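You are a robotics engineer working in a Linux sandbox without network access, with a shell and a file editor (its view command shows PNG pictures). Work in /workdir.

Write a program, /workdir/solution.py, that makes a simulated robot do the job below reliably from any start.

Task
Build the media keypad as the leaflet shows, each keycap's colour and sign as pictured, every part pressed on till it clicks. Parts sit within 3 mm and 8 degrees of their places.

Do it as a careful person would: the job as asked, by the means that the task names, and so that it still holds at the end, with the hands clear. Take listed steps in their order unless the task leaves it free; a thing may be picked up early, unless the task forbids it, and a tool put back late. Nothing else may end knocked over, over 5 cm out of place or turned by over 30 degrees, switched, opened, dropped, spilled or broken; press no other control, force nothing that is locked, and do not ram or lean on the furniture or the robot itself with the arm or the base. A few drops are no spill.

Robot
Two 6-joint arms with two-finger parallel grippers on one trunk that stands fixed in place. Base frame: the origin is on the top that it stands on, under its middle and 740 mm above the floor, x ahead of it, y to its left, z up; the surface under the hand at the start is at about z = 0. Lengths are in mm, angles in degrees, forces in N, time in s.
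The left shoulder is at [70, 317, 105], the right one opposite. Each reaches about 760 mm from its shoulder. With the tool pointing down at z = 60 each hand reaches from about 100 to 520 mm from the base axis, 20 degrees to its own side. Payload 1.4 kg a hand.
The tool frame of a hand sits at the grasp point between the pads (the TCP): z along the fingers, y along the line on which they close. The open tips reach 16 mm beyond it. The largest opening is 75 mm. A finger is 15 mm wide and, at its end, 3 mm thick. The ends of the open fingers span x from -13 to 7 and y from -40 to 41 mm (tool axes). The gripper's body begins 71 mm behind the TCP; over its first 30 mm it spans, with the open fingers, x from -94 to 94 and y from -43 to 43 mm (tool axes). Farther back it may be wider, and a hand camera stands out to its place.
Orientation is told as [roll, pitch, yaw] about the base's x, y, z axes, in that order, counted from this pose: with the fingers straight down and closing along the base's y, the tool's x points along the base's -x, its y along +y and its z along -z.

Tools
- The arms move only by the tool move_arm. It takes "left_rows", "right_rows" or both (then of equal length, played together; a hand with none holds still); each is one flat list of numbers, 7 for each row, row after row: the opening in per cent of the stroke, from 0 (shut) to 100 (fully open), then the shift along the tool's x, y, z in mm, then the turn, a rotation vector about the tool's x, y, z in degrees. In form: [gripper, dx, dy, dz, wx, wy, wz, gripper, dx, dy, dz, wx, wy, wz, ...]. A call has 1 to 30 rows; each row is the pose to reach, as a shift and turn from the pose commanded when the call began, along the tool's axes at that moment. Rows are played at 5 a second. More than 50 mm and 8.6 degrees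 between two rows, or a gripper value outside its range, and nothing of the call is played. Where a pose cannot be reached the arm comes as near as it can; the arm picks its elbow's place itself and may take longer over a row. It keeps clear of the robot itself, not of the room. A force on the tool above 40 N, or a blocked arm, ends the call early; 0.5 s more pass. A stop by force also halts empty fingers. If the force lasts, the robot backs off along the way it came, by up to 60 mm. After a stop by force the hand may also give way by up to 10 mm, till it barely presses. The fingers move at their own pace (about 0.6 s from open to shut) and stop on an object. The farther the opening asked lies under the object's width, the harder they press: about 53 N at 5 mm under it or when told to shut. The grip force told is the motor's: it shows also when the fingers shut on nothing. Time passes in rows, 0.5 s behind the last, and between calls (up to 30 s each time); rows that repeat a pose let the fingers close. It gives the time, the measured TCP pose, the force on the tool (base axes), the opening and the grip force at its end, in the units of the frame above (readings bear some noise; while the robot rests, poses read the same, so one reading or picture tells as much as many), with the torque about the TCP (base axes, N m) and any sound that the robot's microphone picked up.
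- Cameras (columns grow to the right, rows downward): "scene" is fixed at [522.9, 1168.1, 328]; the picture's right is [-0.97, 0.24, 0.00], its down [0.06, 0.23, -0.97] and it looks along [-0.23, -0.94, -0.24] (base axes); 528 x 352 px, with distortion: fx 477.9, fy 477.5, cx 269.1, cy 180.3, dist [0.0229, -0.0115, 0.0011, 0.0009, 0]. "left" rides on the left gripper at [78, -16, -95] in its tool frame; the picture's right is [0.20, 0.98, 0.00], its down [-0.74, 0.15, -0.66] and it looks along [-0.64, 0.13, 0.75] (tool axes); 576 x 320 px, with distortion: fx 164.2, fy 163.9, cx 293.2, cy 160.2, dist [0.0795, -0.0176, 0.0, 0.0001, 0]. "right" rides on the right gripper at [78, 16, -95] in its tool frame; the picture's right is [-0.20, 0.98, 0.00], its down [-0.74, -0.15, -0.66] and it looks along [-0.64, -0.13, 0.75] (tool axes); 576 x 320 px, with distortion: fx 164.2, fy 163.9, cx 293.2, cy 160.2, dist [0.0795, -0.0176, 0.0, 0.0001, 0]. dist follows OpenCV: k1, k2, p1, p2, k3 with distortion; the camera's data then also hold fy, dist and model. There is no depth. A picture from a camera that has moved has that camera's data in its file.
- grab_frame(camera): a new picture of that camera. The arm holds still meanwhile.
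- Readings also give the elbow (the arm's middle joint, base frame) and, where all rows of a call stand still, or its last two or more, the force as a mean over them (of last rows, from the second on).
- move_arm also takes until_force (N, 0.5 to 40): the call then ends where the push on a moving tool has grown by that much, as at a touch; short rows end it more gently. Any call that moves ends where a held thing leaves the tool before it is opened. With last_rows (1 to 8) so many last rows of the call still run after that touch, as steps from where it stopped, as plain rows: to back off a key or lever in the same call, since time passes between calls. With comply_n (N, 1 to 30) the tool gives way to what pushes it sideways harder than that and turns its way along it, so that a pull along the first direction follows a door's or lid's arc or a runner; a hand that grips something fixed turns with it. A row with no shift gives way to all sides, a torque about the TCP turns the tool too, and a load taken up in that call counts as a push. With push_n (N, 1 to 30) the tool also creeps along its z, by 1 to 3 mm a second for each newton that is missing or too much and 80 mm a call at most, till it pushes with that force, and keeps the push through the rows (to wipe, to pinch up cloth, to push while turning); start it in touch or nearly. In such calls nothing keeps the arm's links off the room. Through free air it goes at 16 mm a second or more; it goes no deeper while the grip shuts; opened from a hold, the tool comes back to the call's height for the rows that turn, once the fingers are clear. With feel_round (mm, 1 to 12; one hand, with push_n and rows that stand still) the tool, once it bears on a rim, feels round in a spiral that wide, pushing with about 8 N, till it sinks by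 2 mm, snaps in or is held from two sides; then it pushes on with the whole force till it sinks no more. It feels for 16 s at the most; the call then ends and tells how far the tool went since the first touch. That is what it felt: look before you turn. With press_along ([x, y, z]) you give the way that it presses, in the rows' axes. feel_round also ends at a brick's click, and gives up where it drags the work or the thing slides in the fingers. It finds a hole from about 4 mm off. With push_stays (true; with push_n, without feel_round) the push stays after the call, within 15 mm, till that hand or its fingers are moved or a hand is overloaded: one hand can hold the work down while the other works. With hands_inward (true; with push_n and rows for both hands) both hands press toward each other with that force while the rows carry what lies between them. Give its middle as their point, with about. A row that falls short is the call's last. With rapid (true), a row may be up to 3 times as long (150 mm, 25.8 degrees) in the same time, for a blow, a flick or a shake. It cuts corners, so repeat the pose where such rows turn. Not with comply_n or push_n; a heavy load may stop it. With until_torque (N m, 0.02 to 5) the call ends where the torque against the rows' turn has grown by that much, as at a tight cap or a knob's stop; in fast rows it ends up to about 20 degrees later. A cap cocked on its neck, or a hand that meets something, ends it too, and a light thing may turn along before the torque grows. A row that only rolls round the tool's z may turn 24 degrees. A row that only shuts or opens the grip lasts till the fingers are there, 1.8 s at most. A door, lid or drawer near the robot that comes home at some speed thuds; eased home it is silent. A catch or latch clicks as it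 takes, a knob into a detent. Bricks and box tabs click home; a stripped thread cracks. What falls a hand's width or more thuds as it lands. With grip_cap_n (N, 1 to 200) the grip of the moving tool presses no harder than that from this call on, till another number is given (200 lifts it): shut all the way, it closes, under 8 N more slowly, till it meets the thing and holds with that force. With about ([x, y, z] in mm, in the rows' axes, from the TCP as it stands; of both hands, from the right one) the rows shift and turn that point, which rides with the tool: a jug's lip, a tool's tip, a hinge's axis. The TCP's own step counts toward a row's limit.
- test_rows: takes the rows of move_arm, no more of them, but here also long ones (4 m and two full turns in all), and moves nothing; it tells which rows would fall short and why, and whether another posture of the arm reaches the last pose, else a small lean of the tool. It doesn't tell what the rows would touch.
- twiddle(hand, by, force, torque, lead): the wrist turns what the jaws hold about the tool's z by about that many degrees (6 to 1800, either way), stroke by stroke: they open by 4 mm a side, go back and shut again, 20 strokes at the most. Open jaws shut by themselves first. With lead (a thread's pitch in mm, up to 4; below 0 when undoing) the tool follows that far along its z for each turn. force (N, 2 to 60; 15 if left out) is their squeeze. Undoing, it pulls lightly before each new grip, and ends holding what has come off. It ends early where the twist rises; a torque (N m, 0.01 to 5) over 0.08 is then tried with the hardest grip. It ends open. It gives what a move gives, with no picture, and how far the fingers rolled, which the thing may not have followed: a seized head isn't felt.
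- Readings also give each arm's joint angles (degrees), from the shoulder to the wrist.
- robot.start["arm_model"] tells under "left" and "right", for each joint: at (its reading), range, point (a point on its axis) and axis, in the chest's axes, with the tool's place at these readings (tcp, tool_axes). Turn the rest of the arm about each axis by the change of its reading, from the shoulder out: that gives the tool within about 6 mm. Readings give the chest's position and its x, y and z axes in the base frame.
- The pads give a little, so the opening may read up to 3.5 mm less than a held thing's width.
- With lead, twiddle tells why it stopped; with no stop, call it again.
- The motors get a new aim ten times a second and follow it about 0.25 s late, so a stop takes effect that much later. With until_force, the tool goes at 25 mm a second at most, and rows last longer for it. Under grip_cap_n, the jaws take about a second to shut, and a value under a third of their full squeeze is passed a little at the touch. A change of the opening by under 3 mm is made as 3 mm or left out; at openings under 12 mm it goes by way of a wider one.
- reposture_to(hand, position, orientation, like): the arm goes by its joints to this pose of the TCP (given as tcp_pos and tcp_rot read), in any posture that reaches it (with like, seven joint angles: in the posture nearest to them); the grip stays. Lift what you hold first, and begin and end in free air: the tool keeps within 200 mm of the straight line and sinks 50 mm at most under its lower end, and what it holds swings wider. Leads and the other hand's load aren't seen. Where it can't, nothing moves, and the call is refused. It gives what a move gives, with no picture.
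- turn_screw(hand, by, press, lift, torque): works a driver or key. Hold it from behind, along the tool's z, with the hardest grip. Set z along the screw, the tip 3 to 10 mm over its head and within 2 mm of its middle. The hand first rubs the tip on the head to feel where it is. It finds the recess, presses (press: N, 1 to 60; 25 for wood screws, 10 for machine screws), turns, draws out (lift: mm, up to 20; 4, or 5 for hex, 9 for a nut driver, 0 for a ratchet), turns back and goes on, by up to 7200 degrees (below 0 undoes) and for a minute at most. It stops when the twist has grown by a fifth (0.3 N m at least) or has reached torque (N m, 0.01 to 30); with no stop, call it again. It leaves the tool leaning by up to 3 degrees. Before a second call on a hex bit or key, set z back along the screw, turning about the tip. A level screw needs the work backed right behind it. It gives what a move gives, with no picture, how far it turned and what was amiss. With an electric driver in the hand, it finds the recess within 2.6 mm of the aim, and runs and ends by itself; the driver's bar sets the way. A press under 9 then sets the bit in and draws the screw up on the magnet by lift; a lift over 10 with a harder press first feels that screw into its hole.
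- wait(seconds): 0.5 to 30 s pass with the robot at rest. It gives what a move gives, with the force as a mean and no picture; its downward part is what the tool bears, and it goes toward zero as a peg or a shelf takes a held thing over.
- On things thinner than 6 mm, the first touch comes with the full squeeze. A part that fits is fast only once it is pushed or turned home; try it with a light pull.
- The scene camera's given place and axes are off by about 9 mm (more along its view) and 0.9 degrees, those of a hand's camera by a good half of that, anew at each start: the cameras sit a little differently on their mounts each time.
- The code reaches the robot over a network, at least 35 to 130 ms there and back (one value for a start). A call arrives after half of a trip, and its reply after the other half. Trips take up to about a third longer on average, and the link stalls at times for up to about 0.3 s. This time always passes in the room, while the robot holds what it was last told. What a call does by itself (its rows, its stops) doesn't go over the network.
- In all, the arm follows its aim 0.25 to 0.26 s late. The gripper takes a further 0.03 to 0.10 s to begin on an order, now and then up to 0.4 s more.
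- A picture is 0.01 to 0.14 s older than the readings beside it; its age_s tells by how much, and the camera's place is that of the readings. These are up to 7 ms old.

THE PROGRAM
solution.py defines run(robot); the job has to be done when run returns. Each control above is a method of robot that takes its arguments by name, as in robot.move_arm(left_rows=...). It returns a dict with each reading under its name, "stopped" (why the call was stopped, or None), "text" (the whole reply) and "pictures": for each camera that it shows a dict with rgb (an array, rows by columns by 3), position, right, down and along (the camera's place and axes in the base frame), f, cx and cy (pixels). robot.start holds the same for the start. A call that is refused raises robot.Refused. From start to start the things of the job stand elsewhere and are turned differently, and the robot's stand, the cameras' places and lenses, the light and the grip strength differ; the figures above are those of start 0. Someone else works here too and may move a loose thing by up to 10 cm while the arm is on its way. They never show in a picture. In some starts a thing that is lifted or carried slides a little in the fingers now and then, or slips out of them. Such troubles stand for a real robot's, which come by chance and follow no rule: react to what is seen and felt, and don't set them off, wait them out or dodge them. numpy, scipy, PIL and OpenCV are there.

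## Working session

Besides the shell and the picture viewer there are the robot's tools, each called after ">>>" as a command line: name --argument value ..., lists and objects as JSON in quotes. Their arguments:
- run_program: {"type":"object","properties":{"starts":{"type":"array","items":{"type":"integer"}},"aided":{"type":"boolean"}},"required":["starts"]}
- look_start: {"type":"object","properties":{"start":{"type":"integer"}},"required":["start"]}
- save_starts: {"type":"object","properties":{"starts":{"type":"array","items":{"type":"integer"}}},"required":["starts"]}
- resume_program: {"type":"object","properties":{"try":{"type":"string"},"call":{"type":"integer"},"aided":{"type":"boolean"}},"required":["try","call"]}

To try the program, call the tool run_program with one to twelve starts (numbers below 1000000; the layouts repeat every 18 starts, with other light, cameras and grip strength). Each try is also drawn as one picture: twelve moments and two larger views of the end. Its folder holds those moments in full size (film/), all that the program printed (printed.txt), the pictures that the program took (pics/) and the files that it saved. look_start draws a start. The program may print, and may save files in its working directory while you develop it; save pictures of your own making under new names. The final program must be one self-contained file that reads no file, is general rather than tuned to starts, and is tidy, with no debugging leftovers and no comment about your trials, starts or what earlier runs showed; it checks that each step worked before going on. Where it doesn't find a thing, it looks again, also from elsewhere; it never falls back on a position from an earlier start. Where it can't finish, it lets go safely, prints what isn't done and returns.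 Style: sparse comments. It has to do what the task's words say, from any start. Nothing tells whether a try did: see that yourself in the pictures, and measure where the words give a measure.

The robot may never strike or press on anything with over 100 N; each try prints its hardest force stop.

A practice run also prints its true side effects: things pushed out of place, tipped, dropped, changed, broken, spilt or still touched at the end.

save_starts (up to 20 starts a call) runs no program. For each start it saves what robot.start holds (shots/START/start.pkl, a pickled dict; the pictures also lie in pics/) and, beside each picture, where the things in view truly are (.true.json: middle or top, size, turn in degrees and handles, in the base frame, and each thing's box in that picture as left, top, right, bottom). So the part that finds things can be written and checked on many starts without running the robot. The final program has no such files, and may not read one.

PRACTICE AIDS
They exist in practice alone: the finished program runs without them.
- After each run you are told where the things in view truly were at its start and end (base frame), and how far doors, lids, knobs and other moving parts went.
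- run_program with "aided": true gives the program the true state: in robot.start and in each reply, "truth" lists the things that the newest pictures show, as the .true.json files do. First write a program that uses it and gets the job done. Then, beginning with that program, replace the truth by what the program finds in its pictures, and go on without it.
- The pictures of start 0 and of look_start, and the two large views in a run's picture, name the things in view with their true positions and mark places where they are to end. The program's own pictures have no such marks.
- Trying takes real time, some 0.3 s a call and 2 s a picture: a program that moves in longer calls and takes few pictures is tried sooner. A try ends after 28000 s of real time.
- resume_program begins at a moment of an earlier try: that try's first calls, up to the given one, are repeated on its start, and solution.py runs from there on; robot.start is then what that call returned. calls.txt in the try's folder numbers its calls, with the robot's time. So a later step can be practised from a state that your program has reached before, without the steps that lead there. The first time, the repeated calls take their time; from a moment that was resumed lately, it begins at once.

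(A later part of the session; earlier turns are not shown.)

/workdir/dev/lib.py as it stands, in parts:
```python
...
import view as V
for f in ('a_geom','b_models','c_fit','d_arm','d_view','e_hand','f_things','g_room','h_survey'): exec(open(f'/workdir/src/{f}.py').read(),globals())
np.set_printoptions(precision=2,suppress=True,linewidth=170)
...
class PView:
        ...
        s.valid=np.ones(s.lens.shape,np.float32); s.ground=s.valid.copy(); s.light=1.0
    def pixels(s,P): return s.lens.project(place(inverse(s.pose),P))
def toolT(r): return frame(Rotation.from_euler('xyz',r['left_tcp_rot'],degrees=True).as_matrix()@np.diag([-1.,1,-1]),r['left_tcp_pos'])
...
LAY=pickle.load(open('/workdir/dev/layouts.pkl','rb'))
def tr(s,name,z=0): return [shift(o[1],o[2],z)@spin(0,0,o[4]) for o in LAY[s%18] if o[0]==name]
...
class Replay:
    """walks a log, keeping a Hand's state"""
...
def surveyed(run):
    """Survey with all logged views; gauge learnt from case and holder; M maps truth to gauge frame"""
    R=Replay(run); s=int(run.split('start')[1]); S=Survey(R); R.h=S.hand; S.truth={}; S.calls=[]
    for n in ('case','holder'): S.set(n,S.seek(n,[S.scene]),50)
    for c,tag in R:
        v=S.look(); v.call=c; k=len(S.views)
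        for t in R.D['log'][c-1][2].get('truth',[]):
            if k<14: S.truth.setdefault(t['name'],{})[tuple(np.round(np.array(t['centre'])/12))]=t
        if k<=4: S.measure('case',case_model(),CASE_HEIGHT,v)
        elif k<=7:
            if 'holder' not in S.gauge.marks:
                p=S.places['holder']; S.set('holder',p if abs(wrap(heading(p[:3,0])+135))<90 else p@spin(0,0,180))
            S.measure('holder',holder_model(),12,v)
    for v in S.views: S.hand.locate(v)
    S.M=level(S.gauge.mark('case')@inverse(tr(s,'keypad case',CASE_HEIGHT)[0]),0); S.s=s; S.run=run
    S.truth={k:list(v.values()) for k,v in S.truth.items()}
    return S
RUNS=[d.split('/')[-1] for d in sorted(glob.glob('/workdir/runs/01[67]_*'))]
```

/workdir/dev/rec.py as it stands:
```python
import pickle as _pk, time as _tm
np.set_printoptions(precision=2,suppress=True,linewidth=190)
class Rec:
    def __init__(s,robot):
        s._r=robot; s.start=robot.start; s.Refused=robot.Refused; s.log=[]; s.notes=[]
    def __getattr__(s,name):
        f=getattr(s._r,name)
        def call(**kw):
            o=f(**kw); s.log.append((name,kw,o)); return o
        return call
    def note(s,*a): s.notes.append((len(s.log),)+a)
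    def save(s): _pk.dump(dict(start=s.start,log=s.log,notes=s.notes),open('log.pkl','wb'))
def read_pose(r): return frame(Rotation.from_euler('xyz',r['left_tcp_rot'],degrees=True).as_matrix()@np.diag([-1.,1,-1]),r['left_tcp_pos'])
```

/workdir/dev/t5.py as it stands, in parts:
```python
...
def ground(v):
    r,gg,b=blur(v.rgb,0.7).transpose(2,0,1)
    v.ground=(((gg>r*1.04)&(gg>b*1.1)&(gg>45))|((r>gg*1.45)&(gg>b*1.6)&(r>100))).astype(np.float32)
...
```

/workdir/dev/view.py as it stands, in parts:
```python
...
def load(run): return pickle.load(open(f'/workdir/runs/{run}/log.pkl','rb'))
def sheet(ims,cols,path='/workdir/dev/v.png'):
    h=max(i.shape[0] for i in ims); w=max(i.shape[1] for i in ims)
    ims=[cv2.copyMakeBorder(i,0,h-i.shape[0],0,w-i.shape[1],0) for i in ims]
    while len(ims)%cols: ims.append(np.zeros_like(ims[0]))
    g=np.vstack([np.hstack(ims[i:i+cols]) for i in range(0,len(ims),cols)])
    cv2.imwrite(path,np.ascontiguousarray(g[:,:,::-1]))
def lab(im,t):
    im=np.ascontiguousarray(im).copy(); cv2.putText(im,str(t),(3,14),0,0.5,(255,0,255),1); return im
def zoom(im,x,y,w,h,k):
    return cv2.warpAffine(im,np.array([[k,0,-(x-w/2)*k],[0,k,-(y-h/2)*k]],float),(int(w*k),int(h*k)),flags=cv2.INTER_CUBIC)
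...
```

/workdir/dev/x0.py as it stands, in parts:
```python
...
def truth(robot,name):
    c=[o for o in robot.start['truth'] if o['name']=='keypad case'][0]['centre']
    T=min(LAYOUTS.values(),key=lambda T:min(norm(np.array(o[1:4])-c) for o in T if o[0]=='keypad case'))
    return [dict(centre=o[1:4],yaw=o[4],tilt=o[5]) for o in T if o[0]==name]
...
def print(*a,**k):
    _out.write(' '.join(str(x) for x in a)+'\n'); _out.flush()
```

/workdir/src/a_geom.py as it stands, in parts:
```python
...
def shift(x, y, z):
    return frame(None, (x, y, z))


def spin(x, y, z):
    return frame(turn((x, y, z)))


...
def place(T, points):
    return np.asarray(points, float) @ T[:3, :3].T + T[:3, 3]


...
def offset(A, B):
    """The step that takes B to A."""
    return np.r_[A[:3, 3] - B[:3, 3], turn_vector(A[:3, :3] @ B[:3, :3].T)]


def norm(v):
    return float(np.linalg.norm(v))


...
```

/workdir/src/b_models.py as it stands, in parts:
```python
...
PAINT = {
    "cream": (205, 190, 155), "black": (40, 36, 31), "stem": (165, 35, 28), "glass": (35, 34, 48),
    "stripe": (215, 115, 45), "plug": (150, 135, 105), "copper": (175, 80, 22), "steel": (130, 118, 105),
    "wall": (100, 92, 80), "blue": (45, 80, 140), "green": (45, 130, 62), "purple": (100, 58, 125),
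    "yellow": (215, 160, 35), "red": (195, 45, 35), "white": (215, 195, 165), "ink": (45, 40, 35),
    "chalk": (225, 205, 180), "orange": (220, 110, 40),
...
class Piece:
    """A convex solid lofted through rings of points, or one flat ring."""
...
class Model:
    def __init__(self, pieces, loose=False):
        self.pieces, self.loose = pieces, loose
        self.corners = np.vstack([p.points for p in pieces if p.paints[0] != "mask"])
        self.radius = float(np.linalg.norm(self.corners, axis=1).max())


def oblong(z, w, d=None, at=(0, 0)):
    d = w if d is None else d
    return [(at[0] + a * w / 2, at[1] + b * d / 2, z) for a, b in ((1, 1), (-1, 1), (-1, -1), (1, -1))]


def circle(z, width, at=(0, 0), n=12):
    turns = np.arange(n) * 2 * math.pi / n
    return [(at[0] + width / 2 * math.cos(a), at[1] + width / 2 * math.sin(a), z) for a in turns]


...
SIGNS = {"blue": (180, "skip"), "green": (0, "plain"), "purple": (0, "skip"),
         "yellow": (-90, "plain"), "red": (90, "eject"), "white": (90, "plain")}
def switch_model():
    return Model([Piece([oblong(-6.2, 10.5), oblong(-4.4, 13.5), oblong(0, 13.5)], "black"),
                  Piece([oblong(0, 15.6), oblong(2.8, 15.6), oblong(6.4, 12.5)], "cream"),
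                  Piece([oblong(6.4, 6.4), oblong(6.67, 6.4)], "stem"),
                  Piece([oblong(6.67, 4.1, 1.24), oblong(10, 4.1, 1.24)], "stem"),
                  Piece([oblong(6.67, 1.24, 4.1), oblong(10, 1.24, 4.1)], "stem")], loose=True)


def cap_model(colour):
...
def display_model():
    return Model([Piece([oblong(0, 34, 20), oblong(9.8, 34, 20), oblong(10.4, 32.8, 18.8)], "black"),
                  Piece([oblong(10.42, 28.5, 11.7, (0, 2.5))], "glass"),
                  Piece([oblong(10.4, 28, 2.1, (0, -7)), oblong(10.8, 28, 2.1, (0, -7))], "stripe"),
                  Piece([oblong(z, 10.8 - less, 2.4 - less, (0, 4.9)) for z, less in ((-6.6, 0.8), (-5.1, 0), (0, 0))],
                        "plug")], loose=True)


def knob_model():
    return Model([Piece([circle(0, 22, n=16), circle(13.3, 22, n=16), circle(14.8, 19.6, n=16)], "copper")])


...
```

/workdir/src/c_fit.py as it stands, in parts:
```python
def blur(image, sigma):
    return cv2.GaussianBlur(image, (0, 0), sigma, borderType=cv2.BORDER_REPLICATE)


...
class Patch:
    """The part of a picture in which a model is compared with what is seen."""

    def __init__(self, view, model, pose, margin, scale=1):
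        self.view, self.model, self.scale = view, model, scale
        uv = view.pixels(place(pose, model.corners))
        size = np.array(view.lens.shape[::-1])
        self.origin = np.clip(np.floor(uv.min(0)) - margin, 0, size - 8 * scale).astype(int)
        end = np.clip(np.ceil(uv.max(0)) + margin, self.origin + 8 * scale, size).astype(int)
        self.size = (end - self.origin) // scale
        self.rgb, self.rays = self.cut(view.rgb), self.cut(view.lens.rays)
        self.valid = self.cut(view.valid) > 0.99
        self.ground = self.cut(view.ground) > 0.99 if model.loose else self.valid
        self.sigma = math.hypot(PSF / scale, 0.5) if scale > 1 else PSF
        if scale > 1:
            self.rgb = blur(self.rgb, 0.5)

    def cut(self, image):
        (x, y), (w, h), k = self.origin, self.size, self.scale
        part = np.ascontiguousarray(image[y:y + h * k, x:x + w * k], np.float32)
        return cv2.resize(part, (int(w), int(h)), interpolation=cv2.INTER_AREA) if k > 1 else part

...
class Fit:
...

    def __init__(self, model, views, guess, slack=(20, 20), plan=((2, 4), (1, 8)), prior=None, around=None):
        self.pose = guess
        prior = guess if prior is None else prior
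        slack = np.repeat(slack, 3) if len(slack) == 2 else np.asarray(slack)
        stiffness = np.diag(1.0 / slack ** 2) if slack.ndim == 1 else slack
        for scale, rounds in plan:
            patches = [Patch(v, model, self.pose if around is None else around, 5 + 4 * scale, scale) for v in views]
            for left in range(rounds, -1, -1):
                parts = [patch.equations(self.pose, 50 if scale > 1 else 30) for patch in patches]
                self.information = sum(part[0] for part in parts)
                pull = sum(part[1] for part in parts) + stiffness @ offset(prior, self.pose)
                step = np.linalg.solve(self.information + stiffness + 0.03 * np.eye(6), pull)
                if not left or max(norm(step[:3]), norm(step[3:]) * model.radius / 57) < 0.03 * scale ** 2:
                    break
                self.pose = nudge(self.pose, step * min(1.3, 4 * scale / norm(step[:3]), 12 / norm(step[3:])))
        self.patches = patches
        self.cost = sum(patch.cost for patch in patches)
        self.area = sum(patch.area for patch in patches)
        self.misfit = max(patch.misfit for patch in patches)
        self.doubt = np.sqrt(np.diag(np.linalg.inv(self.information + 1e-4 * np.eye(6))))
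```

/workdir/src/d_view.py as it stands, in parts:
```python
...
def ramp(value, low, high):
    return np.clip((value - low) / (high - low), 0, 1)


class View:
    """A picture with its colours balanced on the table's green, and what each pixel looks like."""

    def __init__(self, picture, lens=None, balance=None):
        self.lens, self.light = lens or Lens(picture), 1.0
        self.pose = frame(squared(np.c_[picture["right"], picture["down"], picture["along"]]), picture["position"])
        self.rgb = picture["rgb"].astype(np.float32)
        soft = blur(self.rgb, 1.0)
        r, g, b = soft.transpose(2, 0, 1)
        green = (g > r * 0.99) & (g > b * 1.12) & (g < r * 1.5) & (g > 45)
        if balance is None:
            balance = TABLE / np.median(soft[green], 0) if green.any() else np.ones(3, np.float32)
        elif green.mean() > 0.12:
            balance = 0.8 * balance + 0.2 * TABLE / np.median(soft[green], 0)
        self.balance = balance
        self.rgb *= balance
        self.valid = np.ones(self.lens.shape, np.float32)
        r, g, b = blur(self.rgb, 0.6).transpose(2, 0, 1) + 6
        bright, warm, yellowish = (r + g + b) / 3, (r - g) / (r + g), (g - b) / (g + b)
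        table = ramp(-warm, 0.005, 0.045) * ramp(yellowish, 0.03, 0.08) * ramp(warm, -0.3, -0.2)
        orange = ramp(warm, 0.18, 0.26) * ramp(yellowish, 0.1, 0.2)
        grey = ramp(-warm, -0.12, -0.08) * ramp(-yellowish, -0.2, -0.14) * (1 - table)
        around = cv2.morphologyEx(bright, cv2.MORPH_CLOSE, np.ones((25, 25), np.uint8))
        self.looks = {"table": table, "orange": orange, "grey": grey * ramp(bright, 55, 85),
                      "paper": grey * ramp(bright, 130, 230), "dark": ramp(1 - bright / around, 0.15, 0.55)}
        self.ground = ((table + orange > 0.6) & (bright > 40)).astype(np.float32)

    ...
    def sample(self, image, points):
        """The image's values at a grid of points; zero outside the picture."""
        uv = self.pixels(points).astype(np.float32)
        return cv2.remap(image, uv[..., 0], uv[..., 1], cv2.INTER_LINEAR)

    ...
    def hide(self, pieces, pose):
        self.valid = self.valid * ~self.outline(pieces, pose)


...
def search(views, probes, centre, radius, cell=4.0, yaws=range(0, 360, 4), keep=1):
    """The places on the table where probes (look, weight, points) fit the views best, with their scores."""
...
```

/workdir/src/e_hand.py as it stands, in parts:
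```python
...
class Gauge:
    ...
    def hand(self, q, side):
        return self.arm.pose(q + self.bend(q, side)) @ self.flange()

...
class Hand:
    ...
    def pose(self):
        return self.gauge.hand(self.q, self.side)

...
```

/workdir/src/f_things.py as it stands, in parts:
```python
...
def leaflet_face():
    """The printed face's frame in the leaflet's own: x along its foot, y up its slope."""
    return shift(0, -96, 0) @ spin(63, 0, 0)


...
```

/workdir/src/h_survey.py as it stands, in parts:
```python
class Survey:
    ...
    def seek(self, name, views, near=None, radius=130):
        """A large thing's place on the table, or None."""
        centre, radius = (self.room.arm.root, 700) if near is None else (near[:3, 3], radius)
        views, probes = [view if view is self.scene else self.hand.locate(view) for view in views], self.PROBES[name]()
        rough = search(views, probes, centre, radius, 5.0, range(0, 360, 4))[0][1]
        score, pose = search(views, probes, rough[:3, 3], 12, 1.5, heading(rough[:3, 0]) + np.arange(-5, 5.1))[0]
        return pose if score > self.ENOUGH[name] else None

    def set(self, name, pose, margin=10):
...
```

View /workdir/dev/v.png

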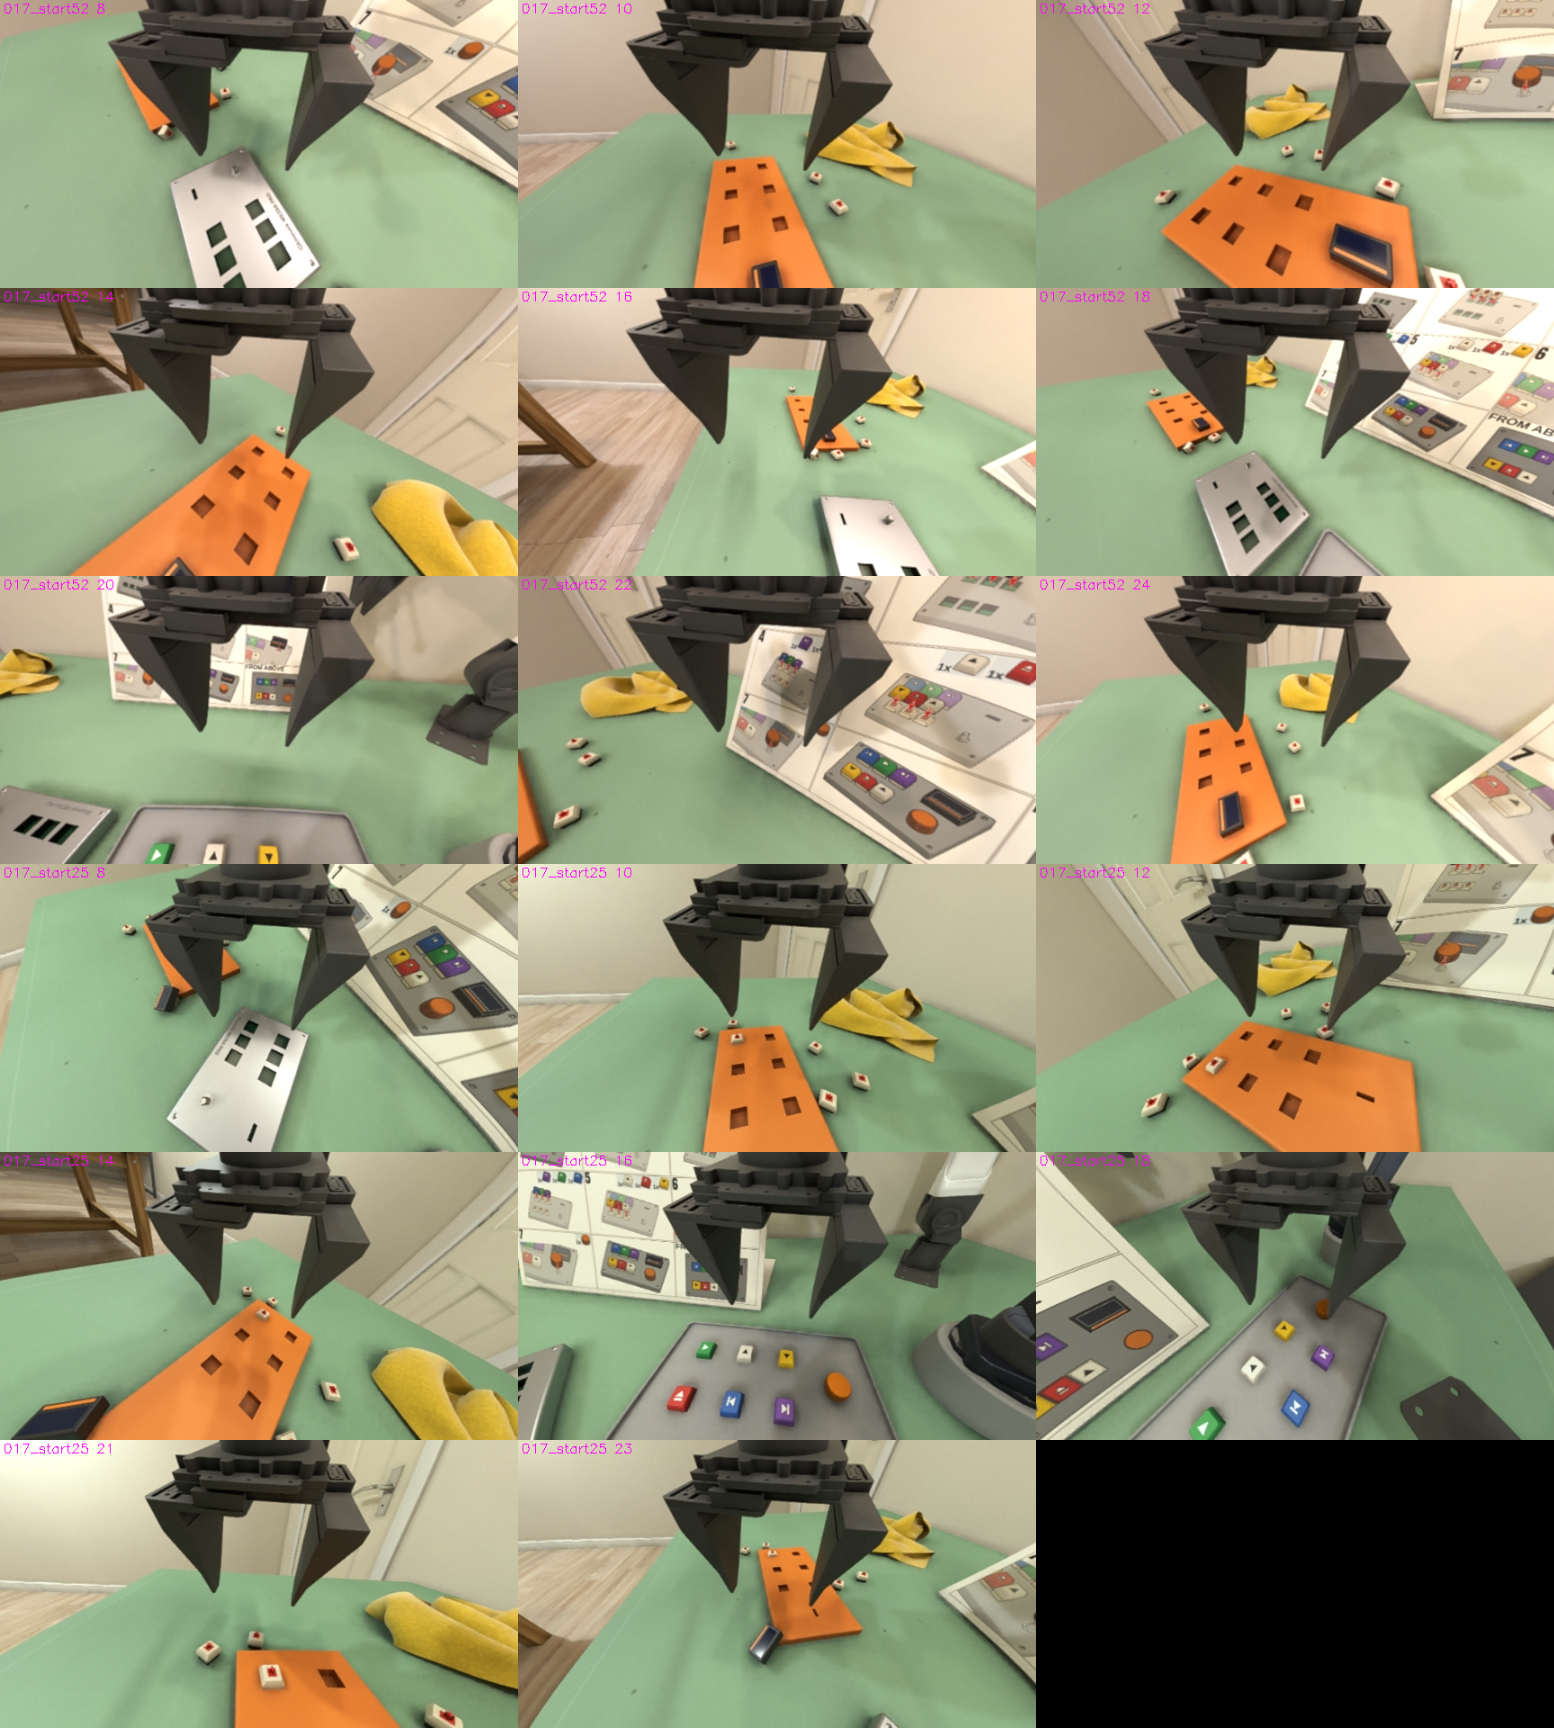

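```bash
cd /workdir; python - <<'E'
import re
p='src/d_view.py'; s=open(p).read()
a=s.index('        r, g, b = blur(self.rgb, 0.6)'); b=s.index('    def pixels')
s=s[:a]+'''        warm, yellowish, bright = tones(blur(self.rgb, 0.6))
        table = ramp(-warm, 0.005, 0.045) * ramp(yellowish, 0.03, 0.08) * ramp(warm, -0.3, -0.2)
        orange = ramp(warm, 0.18, 0.26) * ramp(yellowish, 0.1, 0.2)
        grey = ramp(-warm, -0.12, -0.08) * ramp(-yellowish, -0.2, -0.14) * (1 - table)
        high, low = (cv2.morphologyEx(bright, way, np.ones((size, size), np.uint8))
                     for way, size in ((cv2.MORPH_CLOSE, 25), (cv2.MORPH_OPEN, 41)))
        self.looks = {"table": table, "orange": orange, "grey": grey * ramp(bright, 55, 85),
                      "paper": grey * ramp(bright, 130, 230), "dark": ramp(1 - bright / high, 0.15, 0.55),
                      "black": ramp(-bright, -95, -65) * (1 - orange) * (1 - table),
                      "white": ramp(bright / low, 1.15, 1.35) * ramp(-warm, -0.2, -0.12) * ramp(warm, -0.03, 0)
                      * ramp(-yellowish, -0.3, -0.22)}
        for name in ("blue", "green", "purple", "yellow", "red", "copper"):
            own = tones(np.array(PAINT[name], np.float32))
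            self.looks[name] = ramp(-np.hypot(warm - own[0], yellowish - own[1]), -0.26, -0.14)
        self.looks["cream"] = np.maximum(self.looks["white"], self.looks["red"])
        self.ground = ((table + orange > 0.6) & (bright > 40)).astype(np.float32)

'''+s[b:]
s=s.replace('''class View:''','''def tones(rgb):
    r, g, b = np.moveaxis(rgb, -1, 0) + 6
    return (r - g) / (r + g), (g - b) / (g + b), (r + g + b) / 3


class View:''')
open(p,'w').write(s)
p='dev/lib.py'; s=open(p).read()
s=s.replace("for n in ('case','holder'): S.set(n,S.seek(n,[S.scene]),50)","for n,t in (('case','keypad case'),('holder','switch holder')): S.set(n,(tr(s,t) or [S.seek(n,[S.scene])])[0] if n=='case' else HOLD(s,R),50)")
s+='''
def HOLD(s,R):
    for n,k,o in R.D['log']:
        for t in o.get('truth',[]):
            if t['name']=='switch holder': return shift(*t['centre'][:2],0)@spin(0,0,t['yaw'])
'''
open(p,'w').write(s)
E
cat > dev/t20.py <<'E'
from lib import *
# colour statistics of the parts' tops by truth
N={'blue keycap':'blue','green keycap':'green','purple keycap':'purple','yellow keycap':'yellow','red keycap':'red','white keycap':'white','copper knob':'copper'}
SS={}
for run in RUNS:
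    S=surveyed(run); S.hand.robot=None; SS[run]=S
    print(run,len(S.views),offset(S.M,np.eye(4))[[0,1,5]],offset(S.places['holder'],S.M@HOLD(S.s,Replay(run)))[[0,1,5]])
    out=''
    for tn,n in N.items():
        for t in S.truth.get(tn,[])[:1]:
            for v in S.views[7:9]:
                P=place(S.M,np.array(t['centre'])+(0,0,4))+np.array(circle(0,12,n=12)); uv=v.pixels(P).astype(int)
                if (uv<0).any() or (uv[:,0]>575).any() or (uv[:,1]>319).any() or v.valid[uv[:,1],uv[:,0]].min()<1: continue
                out+=' %s(%.2f %.2f %d)'%(n[:2],*tones(np.median(v.rgb[uv[:,1],uv[:,0]],0))); break
    print(out)
print({n:np.round(tones(np.array(PAINT[n],float)),2) for n in N.values()})
E
cd dev; python t20.py
```

```text
016_start2 10 [ 5.78 -9.27  0.98] [ 4.75 -2.94 -0.04]
 bl(-0.13 -0.09 121) gr(-0.01 0.09 162) pu(0.16 -0.22 103) ye(0.12 0.56 124) wh(0.05 0.07 192)
016_start9 11 [  6.86 -14.65   1.64] [ 8.41 -5.34  0.12]
 bl(0.04 -0.06 109) gr(0.03 0.04 141) pu(0.06 -0.03 108) ye(0.05 0.23 100) re(0.08 0.05 139) wh(0.04 0.05 132) co(0.29 0.36 138)
017_start19 11 [-3.84  2.73  1.29] [ 1.72 -1.21  0.66]
 bl(-0.12 -0.22 99) gr(-0.26 0.26 105) pu(0.21 -0.27 99) ye(0.14 0.59 123) re(0.41 0.07 119) wh(0.05 0.06 205) co(0.32 0.56 132)
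017_start25 11 [-12.66  -6.09   1.19] [ 6.14 -4.95 -0.19]
 bl(-0.04 -0.15 114) gr(-0.22 0.24 114) pu(0.10 -0.14 104) ye(0.12 0.48 113) re(0.33 0.06 132) wh(0.04 0.07 193) co(0.30 0.55 110)
017_start28 13 [40.02 -7.46  1.96] [ 0.72 -0.86 -0.45]
 gr(-0.24 0.23 116)
017_start35 11 [ 5.1  -6.86  1.04] [ 5.27 -2.36 -0.19]
 bl(-0.02 -0.17 112) gr(-0.13 0.19 111) pu(0.13 -0.18 126) ye(0.12 0.43 158) re(0.30 0.05 120) wh(0.04 0.06 161) co(0.30 0.55 124)
017_start40 10 [21.    2.72  0.8 ] [ 0.69 -1.23 -0.7 ]
 gr(-0.30 0.28 117) pu(0.21 -0.27 119) ye(0.12 0.61 141) wh(0.02 0.05 224)
017_start44 11 [ 27.24 -14.76   3.22] [10.14 -4.84 -0.37]
 bl(0.03 0.01 131) gr(0.03 0.05 153) pu(0.05 0.04 113) ye(0.03 0.08 144) re(0.06 0.05 148) wh(0.03 0.05 161) co(0.14 0.14 106)
017_start52 15 [  6.49 -11.53   1.57] [ 7.57 -7.71 -0.04]

017_start60 11 [  5.3  -11.97   1.14] [ 5.16 -3.15 -0.44]
 bl(0.02 -0.14 89) gr(-0.04 0.10 134) pu(0.06 0.00 108) ye(0.12 0.44 129) re(0.23 0.06 129) wh(0.06 0.08 115) co(0.30 0.55 120)
{'blue': array([-0.26, -0.26, 94.33]), 'green': array([-0.45,  0.33, 85.  ]), 'purple': array([  0.25,  -0.34, 100.33]), 'yellow': array([  0.14,   0.6 , 142.67]), 'red': array([ 0.6 ,  0.11, 97.67]), 'white': array([  0.05,   0.08, 197.67]), 'copper': array([ 0.36,  0.51, 98.33])}
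```

```bash
cd /workdir; cat > dev/t21.py <<'E'
from lib import *
ims=[]
for run,ks in (('016_start9',(7,9)),('017_start44',(8,10)),('017_start60',(8,5)),('017_start35',(7,10))):
    S=surveyed(run)
    for k in ks:
        v=S.views[k]; L=v.looks
        out=np.zeros_like(v.rgb)+40*L['table'][...,None]
        for n,c in (('black',(0,255,255)),('white',(255,255,255)),('blue',(0,0,255)),('green',(0,255,0)),('purple',(200,0,255)),('yellow',(255,255,0)),('red',(255,0,0)),('copper',(200,100,0))):
            a=(L[n]*v.valid)[...,None]; out=out*(1-a)+a*np.array(c)
        ims+=[V.lab(x.clip(0,255).astype(np.uint8)[::-1,::-1][90:,88:488],run) for x in (v.rgb,out)]
V.sheet(ims,4)
E
cd dev; python t21.py
```

```text
(no output)
```

View /workdir/dev/v.png

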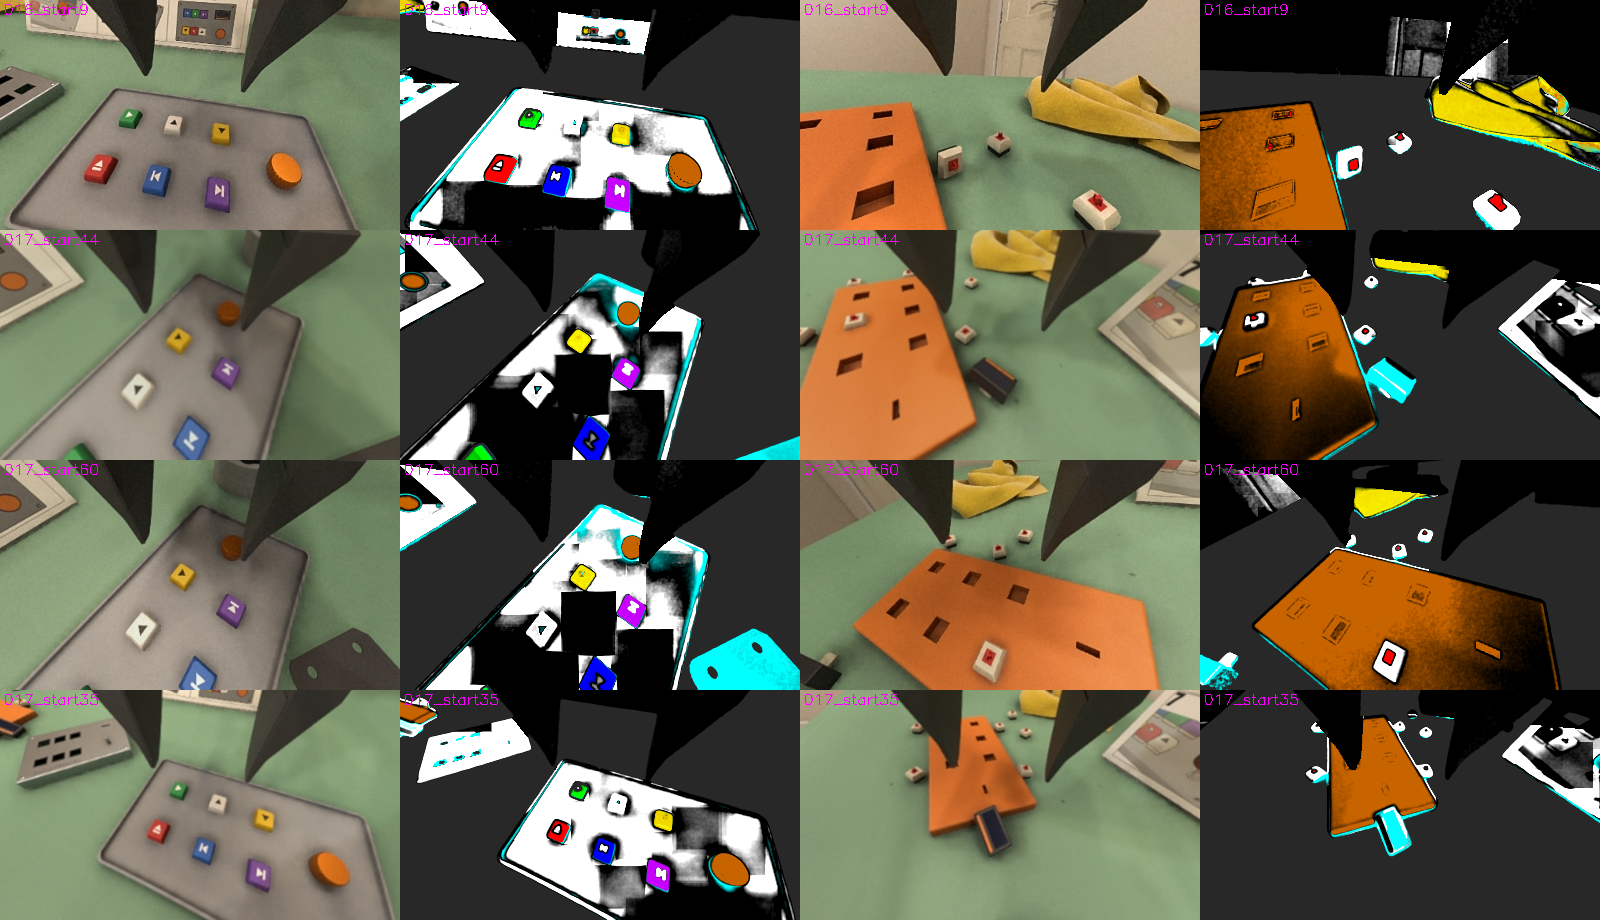

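```bash
cd /workdir; python - <<'E'
p='src/d_view.py'; s=open(p).read()
a=s.index('        high, low = (cv2'); b=s.index('    def pixels')
s=s[:a]+'''        high = cv2.morphologyEx(bright, cv2.MORPH_CLOSE, np.ones((25, 25), np.uint8))
        usual = cv2.medianBlur(np.clip(bright, 0, 255).astype(np.uint8), 61)
        white = grey * ramp(bright / usual, 1.1, 1.3)
        self.looks = {"table": table * ramp(bright, 30, 45), "orange": orange * ramp(bright, 30, 45), "white": white,
                      "grey": grey * ramp(bright, 55, 85), "tray": (grey - white) * ramp(bright, 40, 60),
                      "paper": grey * ramp(bright, 130, 230), "dark": ramp(1 - bright / high, 0.15, 0.55),
                      "black": ramp(-bright, -110, -80) * (1 - orange) * (1 - table)}
        for name in ("blue", "green", "purple", "yellow", "red", "copper"):
            own = tones(np.array(PAINT[name], np.float32))
            self.looks[name] = ramp(-np.hypot(warm - own[0], yellowish - own[1]), -0.26, -0.14)
        self.looks["plain"] = np.minimum(table + orange, 1)

'''+s[b:]
open(p,'w').write(s)

p='src/c_fit.py'; s=open(p).read()
s=s.replace('''    def __init__(self, view, model, pose, margin, scale=1):
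        self.view, self.model, self.scale = view, model, scale
        uv = view.pixels(place(pose, model.corners))
''','''    def __init__(self, view, model, around, scale, ground):
        self.view, self.model, self.scale = view, model, scale
        uv, margin = view.pixels(around), 5 + 4 * scale
''')
s=s.replace('''        self.ground = self.cut(view.ground) > 0.99 if model.loose else self.valid
''','''        self.ground = self.valid & (sum(self.cut(view.looks[look]) for look in ground) > 0.8)
        if self.ground.mean() < 0.15:
            self.ground = self.valid
''')
s=s.replace('''    def __init__(self, model, views, guess, slack=(20, 20), plan=((2, 4), (1, 8)), prior=None, around=None):
''','''    def __init__(self, model, views, guess, slack, plan=((2, 4), (1, 8)), prior=None, around=None, ground=()):
''')
s=s.replace('''            patches = [Patch(v, model, self.pose if around is None else around, 5 + 4 * scale, scale) for v in views]
''','''            points = place(self.pose, model.corners) if around is None else around
            patches = [Patch(view, model, points, scale, ground) for view in views]
''')
open(p,'w').write(s)

p='src/b_models.py'; s=open(p).read()
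s=s.replace('''    def __init__(self, pieces, loose=False):
        self.pieces, self.loose = pieces, loose
''','''    def __init__(self, pieces):
        self.pieces = pieces
''').replace(', loose=True)',')')
open(p,'w').write(s)
E
cat > src/f_kinds.py <<'E'


class Kind:
    """A sort of part: its shape, its looks, and the ways it can lie."""

    def __init__(self, name, model, looks, ground, rests, fold=1, plugs_in=False):
        self.name, self.model, self.ground, self.fold, self.plugs_in = name, model, ground, fold, plugs_in
        self.low, self.high = model.corners.min(0), model.corners.max(0)
        self.middle = (self.low + self.high) / 2
        self.radius = norm(self.high - self.low) / 2
        self.rests = [spin(*rest) for rest in rests]
        disc, ring = circle(9, 8, n=6), circle(9, 2 * self.radius + 10)
        self.probes = [(look, weight * sign, points) for look, weight in looks.items()
                       for sign, points in ((1, disc), (-1, ring))]

    def bottom(self, pose):
        return place(pose, self.model.corners)[:, 2].min()

    def centre(self, pose):
        return place(pose, self.middle)

    def sighted(self, pose, eye, spot, floor, sunk=False):
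        """The pose shifted to lie on a floor, on the line of sight to a spot."""
        height = floor + self.centre(pose)[2] - (pose[2, 3] if sunk else self.bottom(pose))
        return shift(*eye + (spot - eye) * (height - eye[2]) / (spot[2] - eye[2]) - self.centre(pose)) @ pose


SIDES = [(105, 0, 0), (-105, 0, 0), (0, 105, 0), (0, -105, 0)]
SWITCH = Kind("switch", switch_model(), {"plain": -1, "grey": 0.5, "red": 0.5}, ("table", "orange"),
              [(0, 0, 0), (79, 0, 0), (113, 0, 0)], 4, True)
DISPLAY = Kind("display", display_model(), {"plain": -1, "black": 1}, ("table", "orange"),
               [(24, 0, 0), (0, 0, 0), (90, 0, 0), (-90, 0, 0), (-59, 0, 0), (180, 0, 0), (0, 90, 0), (0, -90, 0)],
               1, True)
KNOB = Kind("knob", knob_model(), {"copper": 1}, ("table", "tray"), [(0, 0, 0), (90, 0, 0), (180, 0, 0)], 24)
CAPS = [Kind(colour + " keycap", cap_model(colour), {colour: 1}, ("table", "tray"), [(0, 0, 0), *SIDES, (180, 0, 0)])
        for colour in SIGNS]
KINDS = [SWITCH, *CAPS, DISPLAY, KNOB]
E
sed -i "s/'f_things',/'f_kinds','f_things',/" dev/lib.py
cat > dev/t22.py <<'E'
from lib import *
TN={k.name:k.name for k in CAPS}; TN.update(switch='key switch',display='display module',knob='copper knob')
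import collections
res=collections.defaultdict(list); ims=[]
for run in RUNS:
    S=surveyed(run); s=S.s
    lf=S.seek('leaflet',S.views) 
    for k,v in enumerate(S.views):
        if lf is not None: v.hide([Piece([oblong(-3,520,340,(0,160)),oblong(0,520,340,(0,160))],'mask')],lf@leaflet_face())
        c=place(v.hand,(-20,0,0))
        for kind in KINDS:
            T=np.array([place(S.M,o[1:4]) for o in LAY[s%18] if o[0]==TN[kind.name]])
            if not len(T): continue
            F=search([v],kind.probes,c,150,2.5,[0],8)
            vis=[t for t in T if np.abs(t-c)[:2].max()<135 and v.sample(v.valid,(t+np.array(circle(0,26)))[None]).min()>.99]
            for t in vis:
                res[kind.name,'true'].append((max([sc for sc,P in F if norm((P[:3,3]-t)[:2])<22]+[-1]),run,k,t))
            for sc,P in F:
                if np.linalg.norm((T-P[:3,3])[:,:2],axis=1).min()>30: res[kind.name,'false'].append((sc,run,k,P[:3,3])); break
for kind in KINDS:
    a=sorted(res[kind.name,'true'],key=lambda x:x[0]); b=sorted(res[kind.name,'false'],key=lambda x:-x[0])
    print(kind.name,len(a),'true',np.array([x[0] for x in a[:8]]),'med %.2f'%a[len(a)//2][0],'false',np.array([x[0] for x in b[:8]]),'med %.2f'%b[len(b)//2][0])
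pickle.dump(dict(res),open('res.pkl','wb'))
E
cd dev; time python t22.py
```

```text
switch 158 true [-1.   -1.   -1.   -1.   -1.    0.43  0.43  0.5 ] med 0.65 false [0.67 0.62 0.59 0.57 0.57 0.57 0.56 0.55] med 0.44
blue keycap 12 true [0.66 0.67 0.68 0.7  0.71 0.71 0.72 0.73] med 0.72 false [0.8  0.43 0.43 0.43 0.42 0.42 0.42 0.42] med 0.40
green keycap 15 true [0.62 0.68 0.68 0.73 0.78 0.79 0.84 0.86] med 0.86 false [0.86 0.84 0.84 0.83 0.78 0.78 0.73 0.71] med 0.41
purple keycap 16 true [0.72 0.73 0.76 0.8  0.84 0.85 0.86 0.86] med 0.86 false [0.43 0.43 0.43 0.42 0.42 0.42 0.42 0.42] med 0.40
yellow keycap 17 true [0.96 0.99 0.99 0.99 1.   1.   1.   1.  ] med 1.00 false [0.8  0.77 0.77 0.74 0.73 0.66 0.63 0.62] med 0.41
red keycap 11 true [0.68 0.69 0.74 0.77 0.92 0.93 0.93 0.94] med 0.93 false [0.43 0.43 0.43 0.43 0.42 0.42 0.42 0.42] med 0.40
white keycap 22 true [0.7  0.77 0.78 0.79 0.79 0.79 0.81 0.82] med 0.85 false [0.96 0.95 0.95 0.94 0.94 0.94 0.93 0.93] med 0.69
display 25 true [0.9  0.91 0.92 0.93 0.93 0.94 0.95 0.96] med 0.97 false [0.93 0.9  0.87 0.87 0.85 0.83 0.83 0.81] med 0.63
knob 14 true [0.44 0.52 0.87 0.88 0.89 0.89 0.9  0.92] med 0.92 false [0.9  0.89 0.86 0.86 0.86 0.85 0.85 0.85] med 0.63
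real	1m16.645s
user	1m15.330s
sys	0m1.184s
```

```bash
cd /workdir; cat > dev/t23.py <<'E'
from lib import *
res=pickle.load(open('res.pkl','rb')); C={}; ims=[]
def crop(x,tag):
    sc,run,k,P=x
    if run not in C: C[run]=surveyed(run)
    v=C[run].views[k]; u=v.pixels(np.r_[P[:2],9.])
    return V.lab(V.zoom(v.rgb.clip(0,255).astype(np.uint8),*u,80,60,2)[::-1,::-1],'%s %.2f %s.%d'%(tag,sc,run[-2:],k))
for n,t in (('switch','true'),('switch','false'),('green keycap','false'),('yellow keycap','false'),('white keycap','false'),('display','false'),('knob','false'),('knob','true')):
    a=sorted(res[n,t],key=lambda x:x[0] if t=='true' else -x[0])
    ims+=[crop(x,n[:2]+t[0]) for x in a[:10]]
V.sheet(ims,10)
E
cd dev; python t23.py
```

```text
(no output)
```

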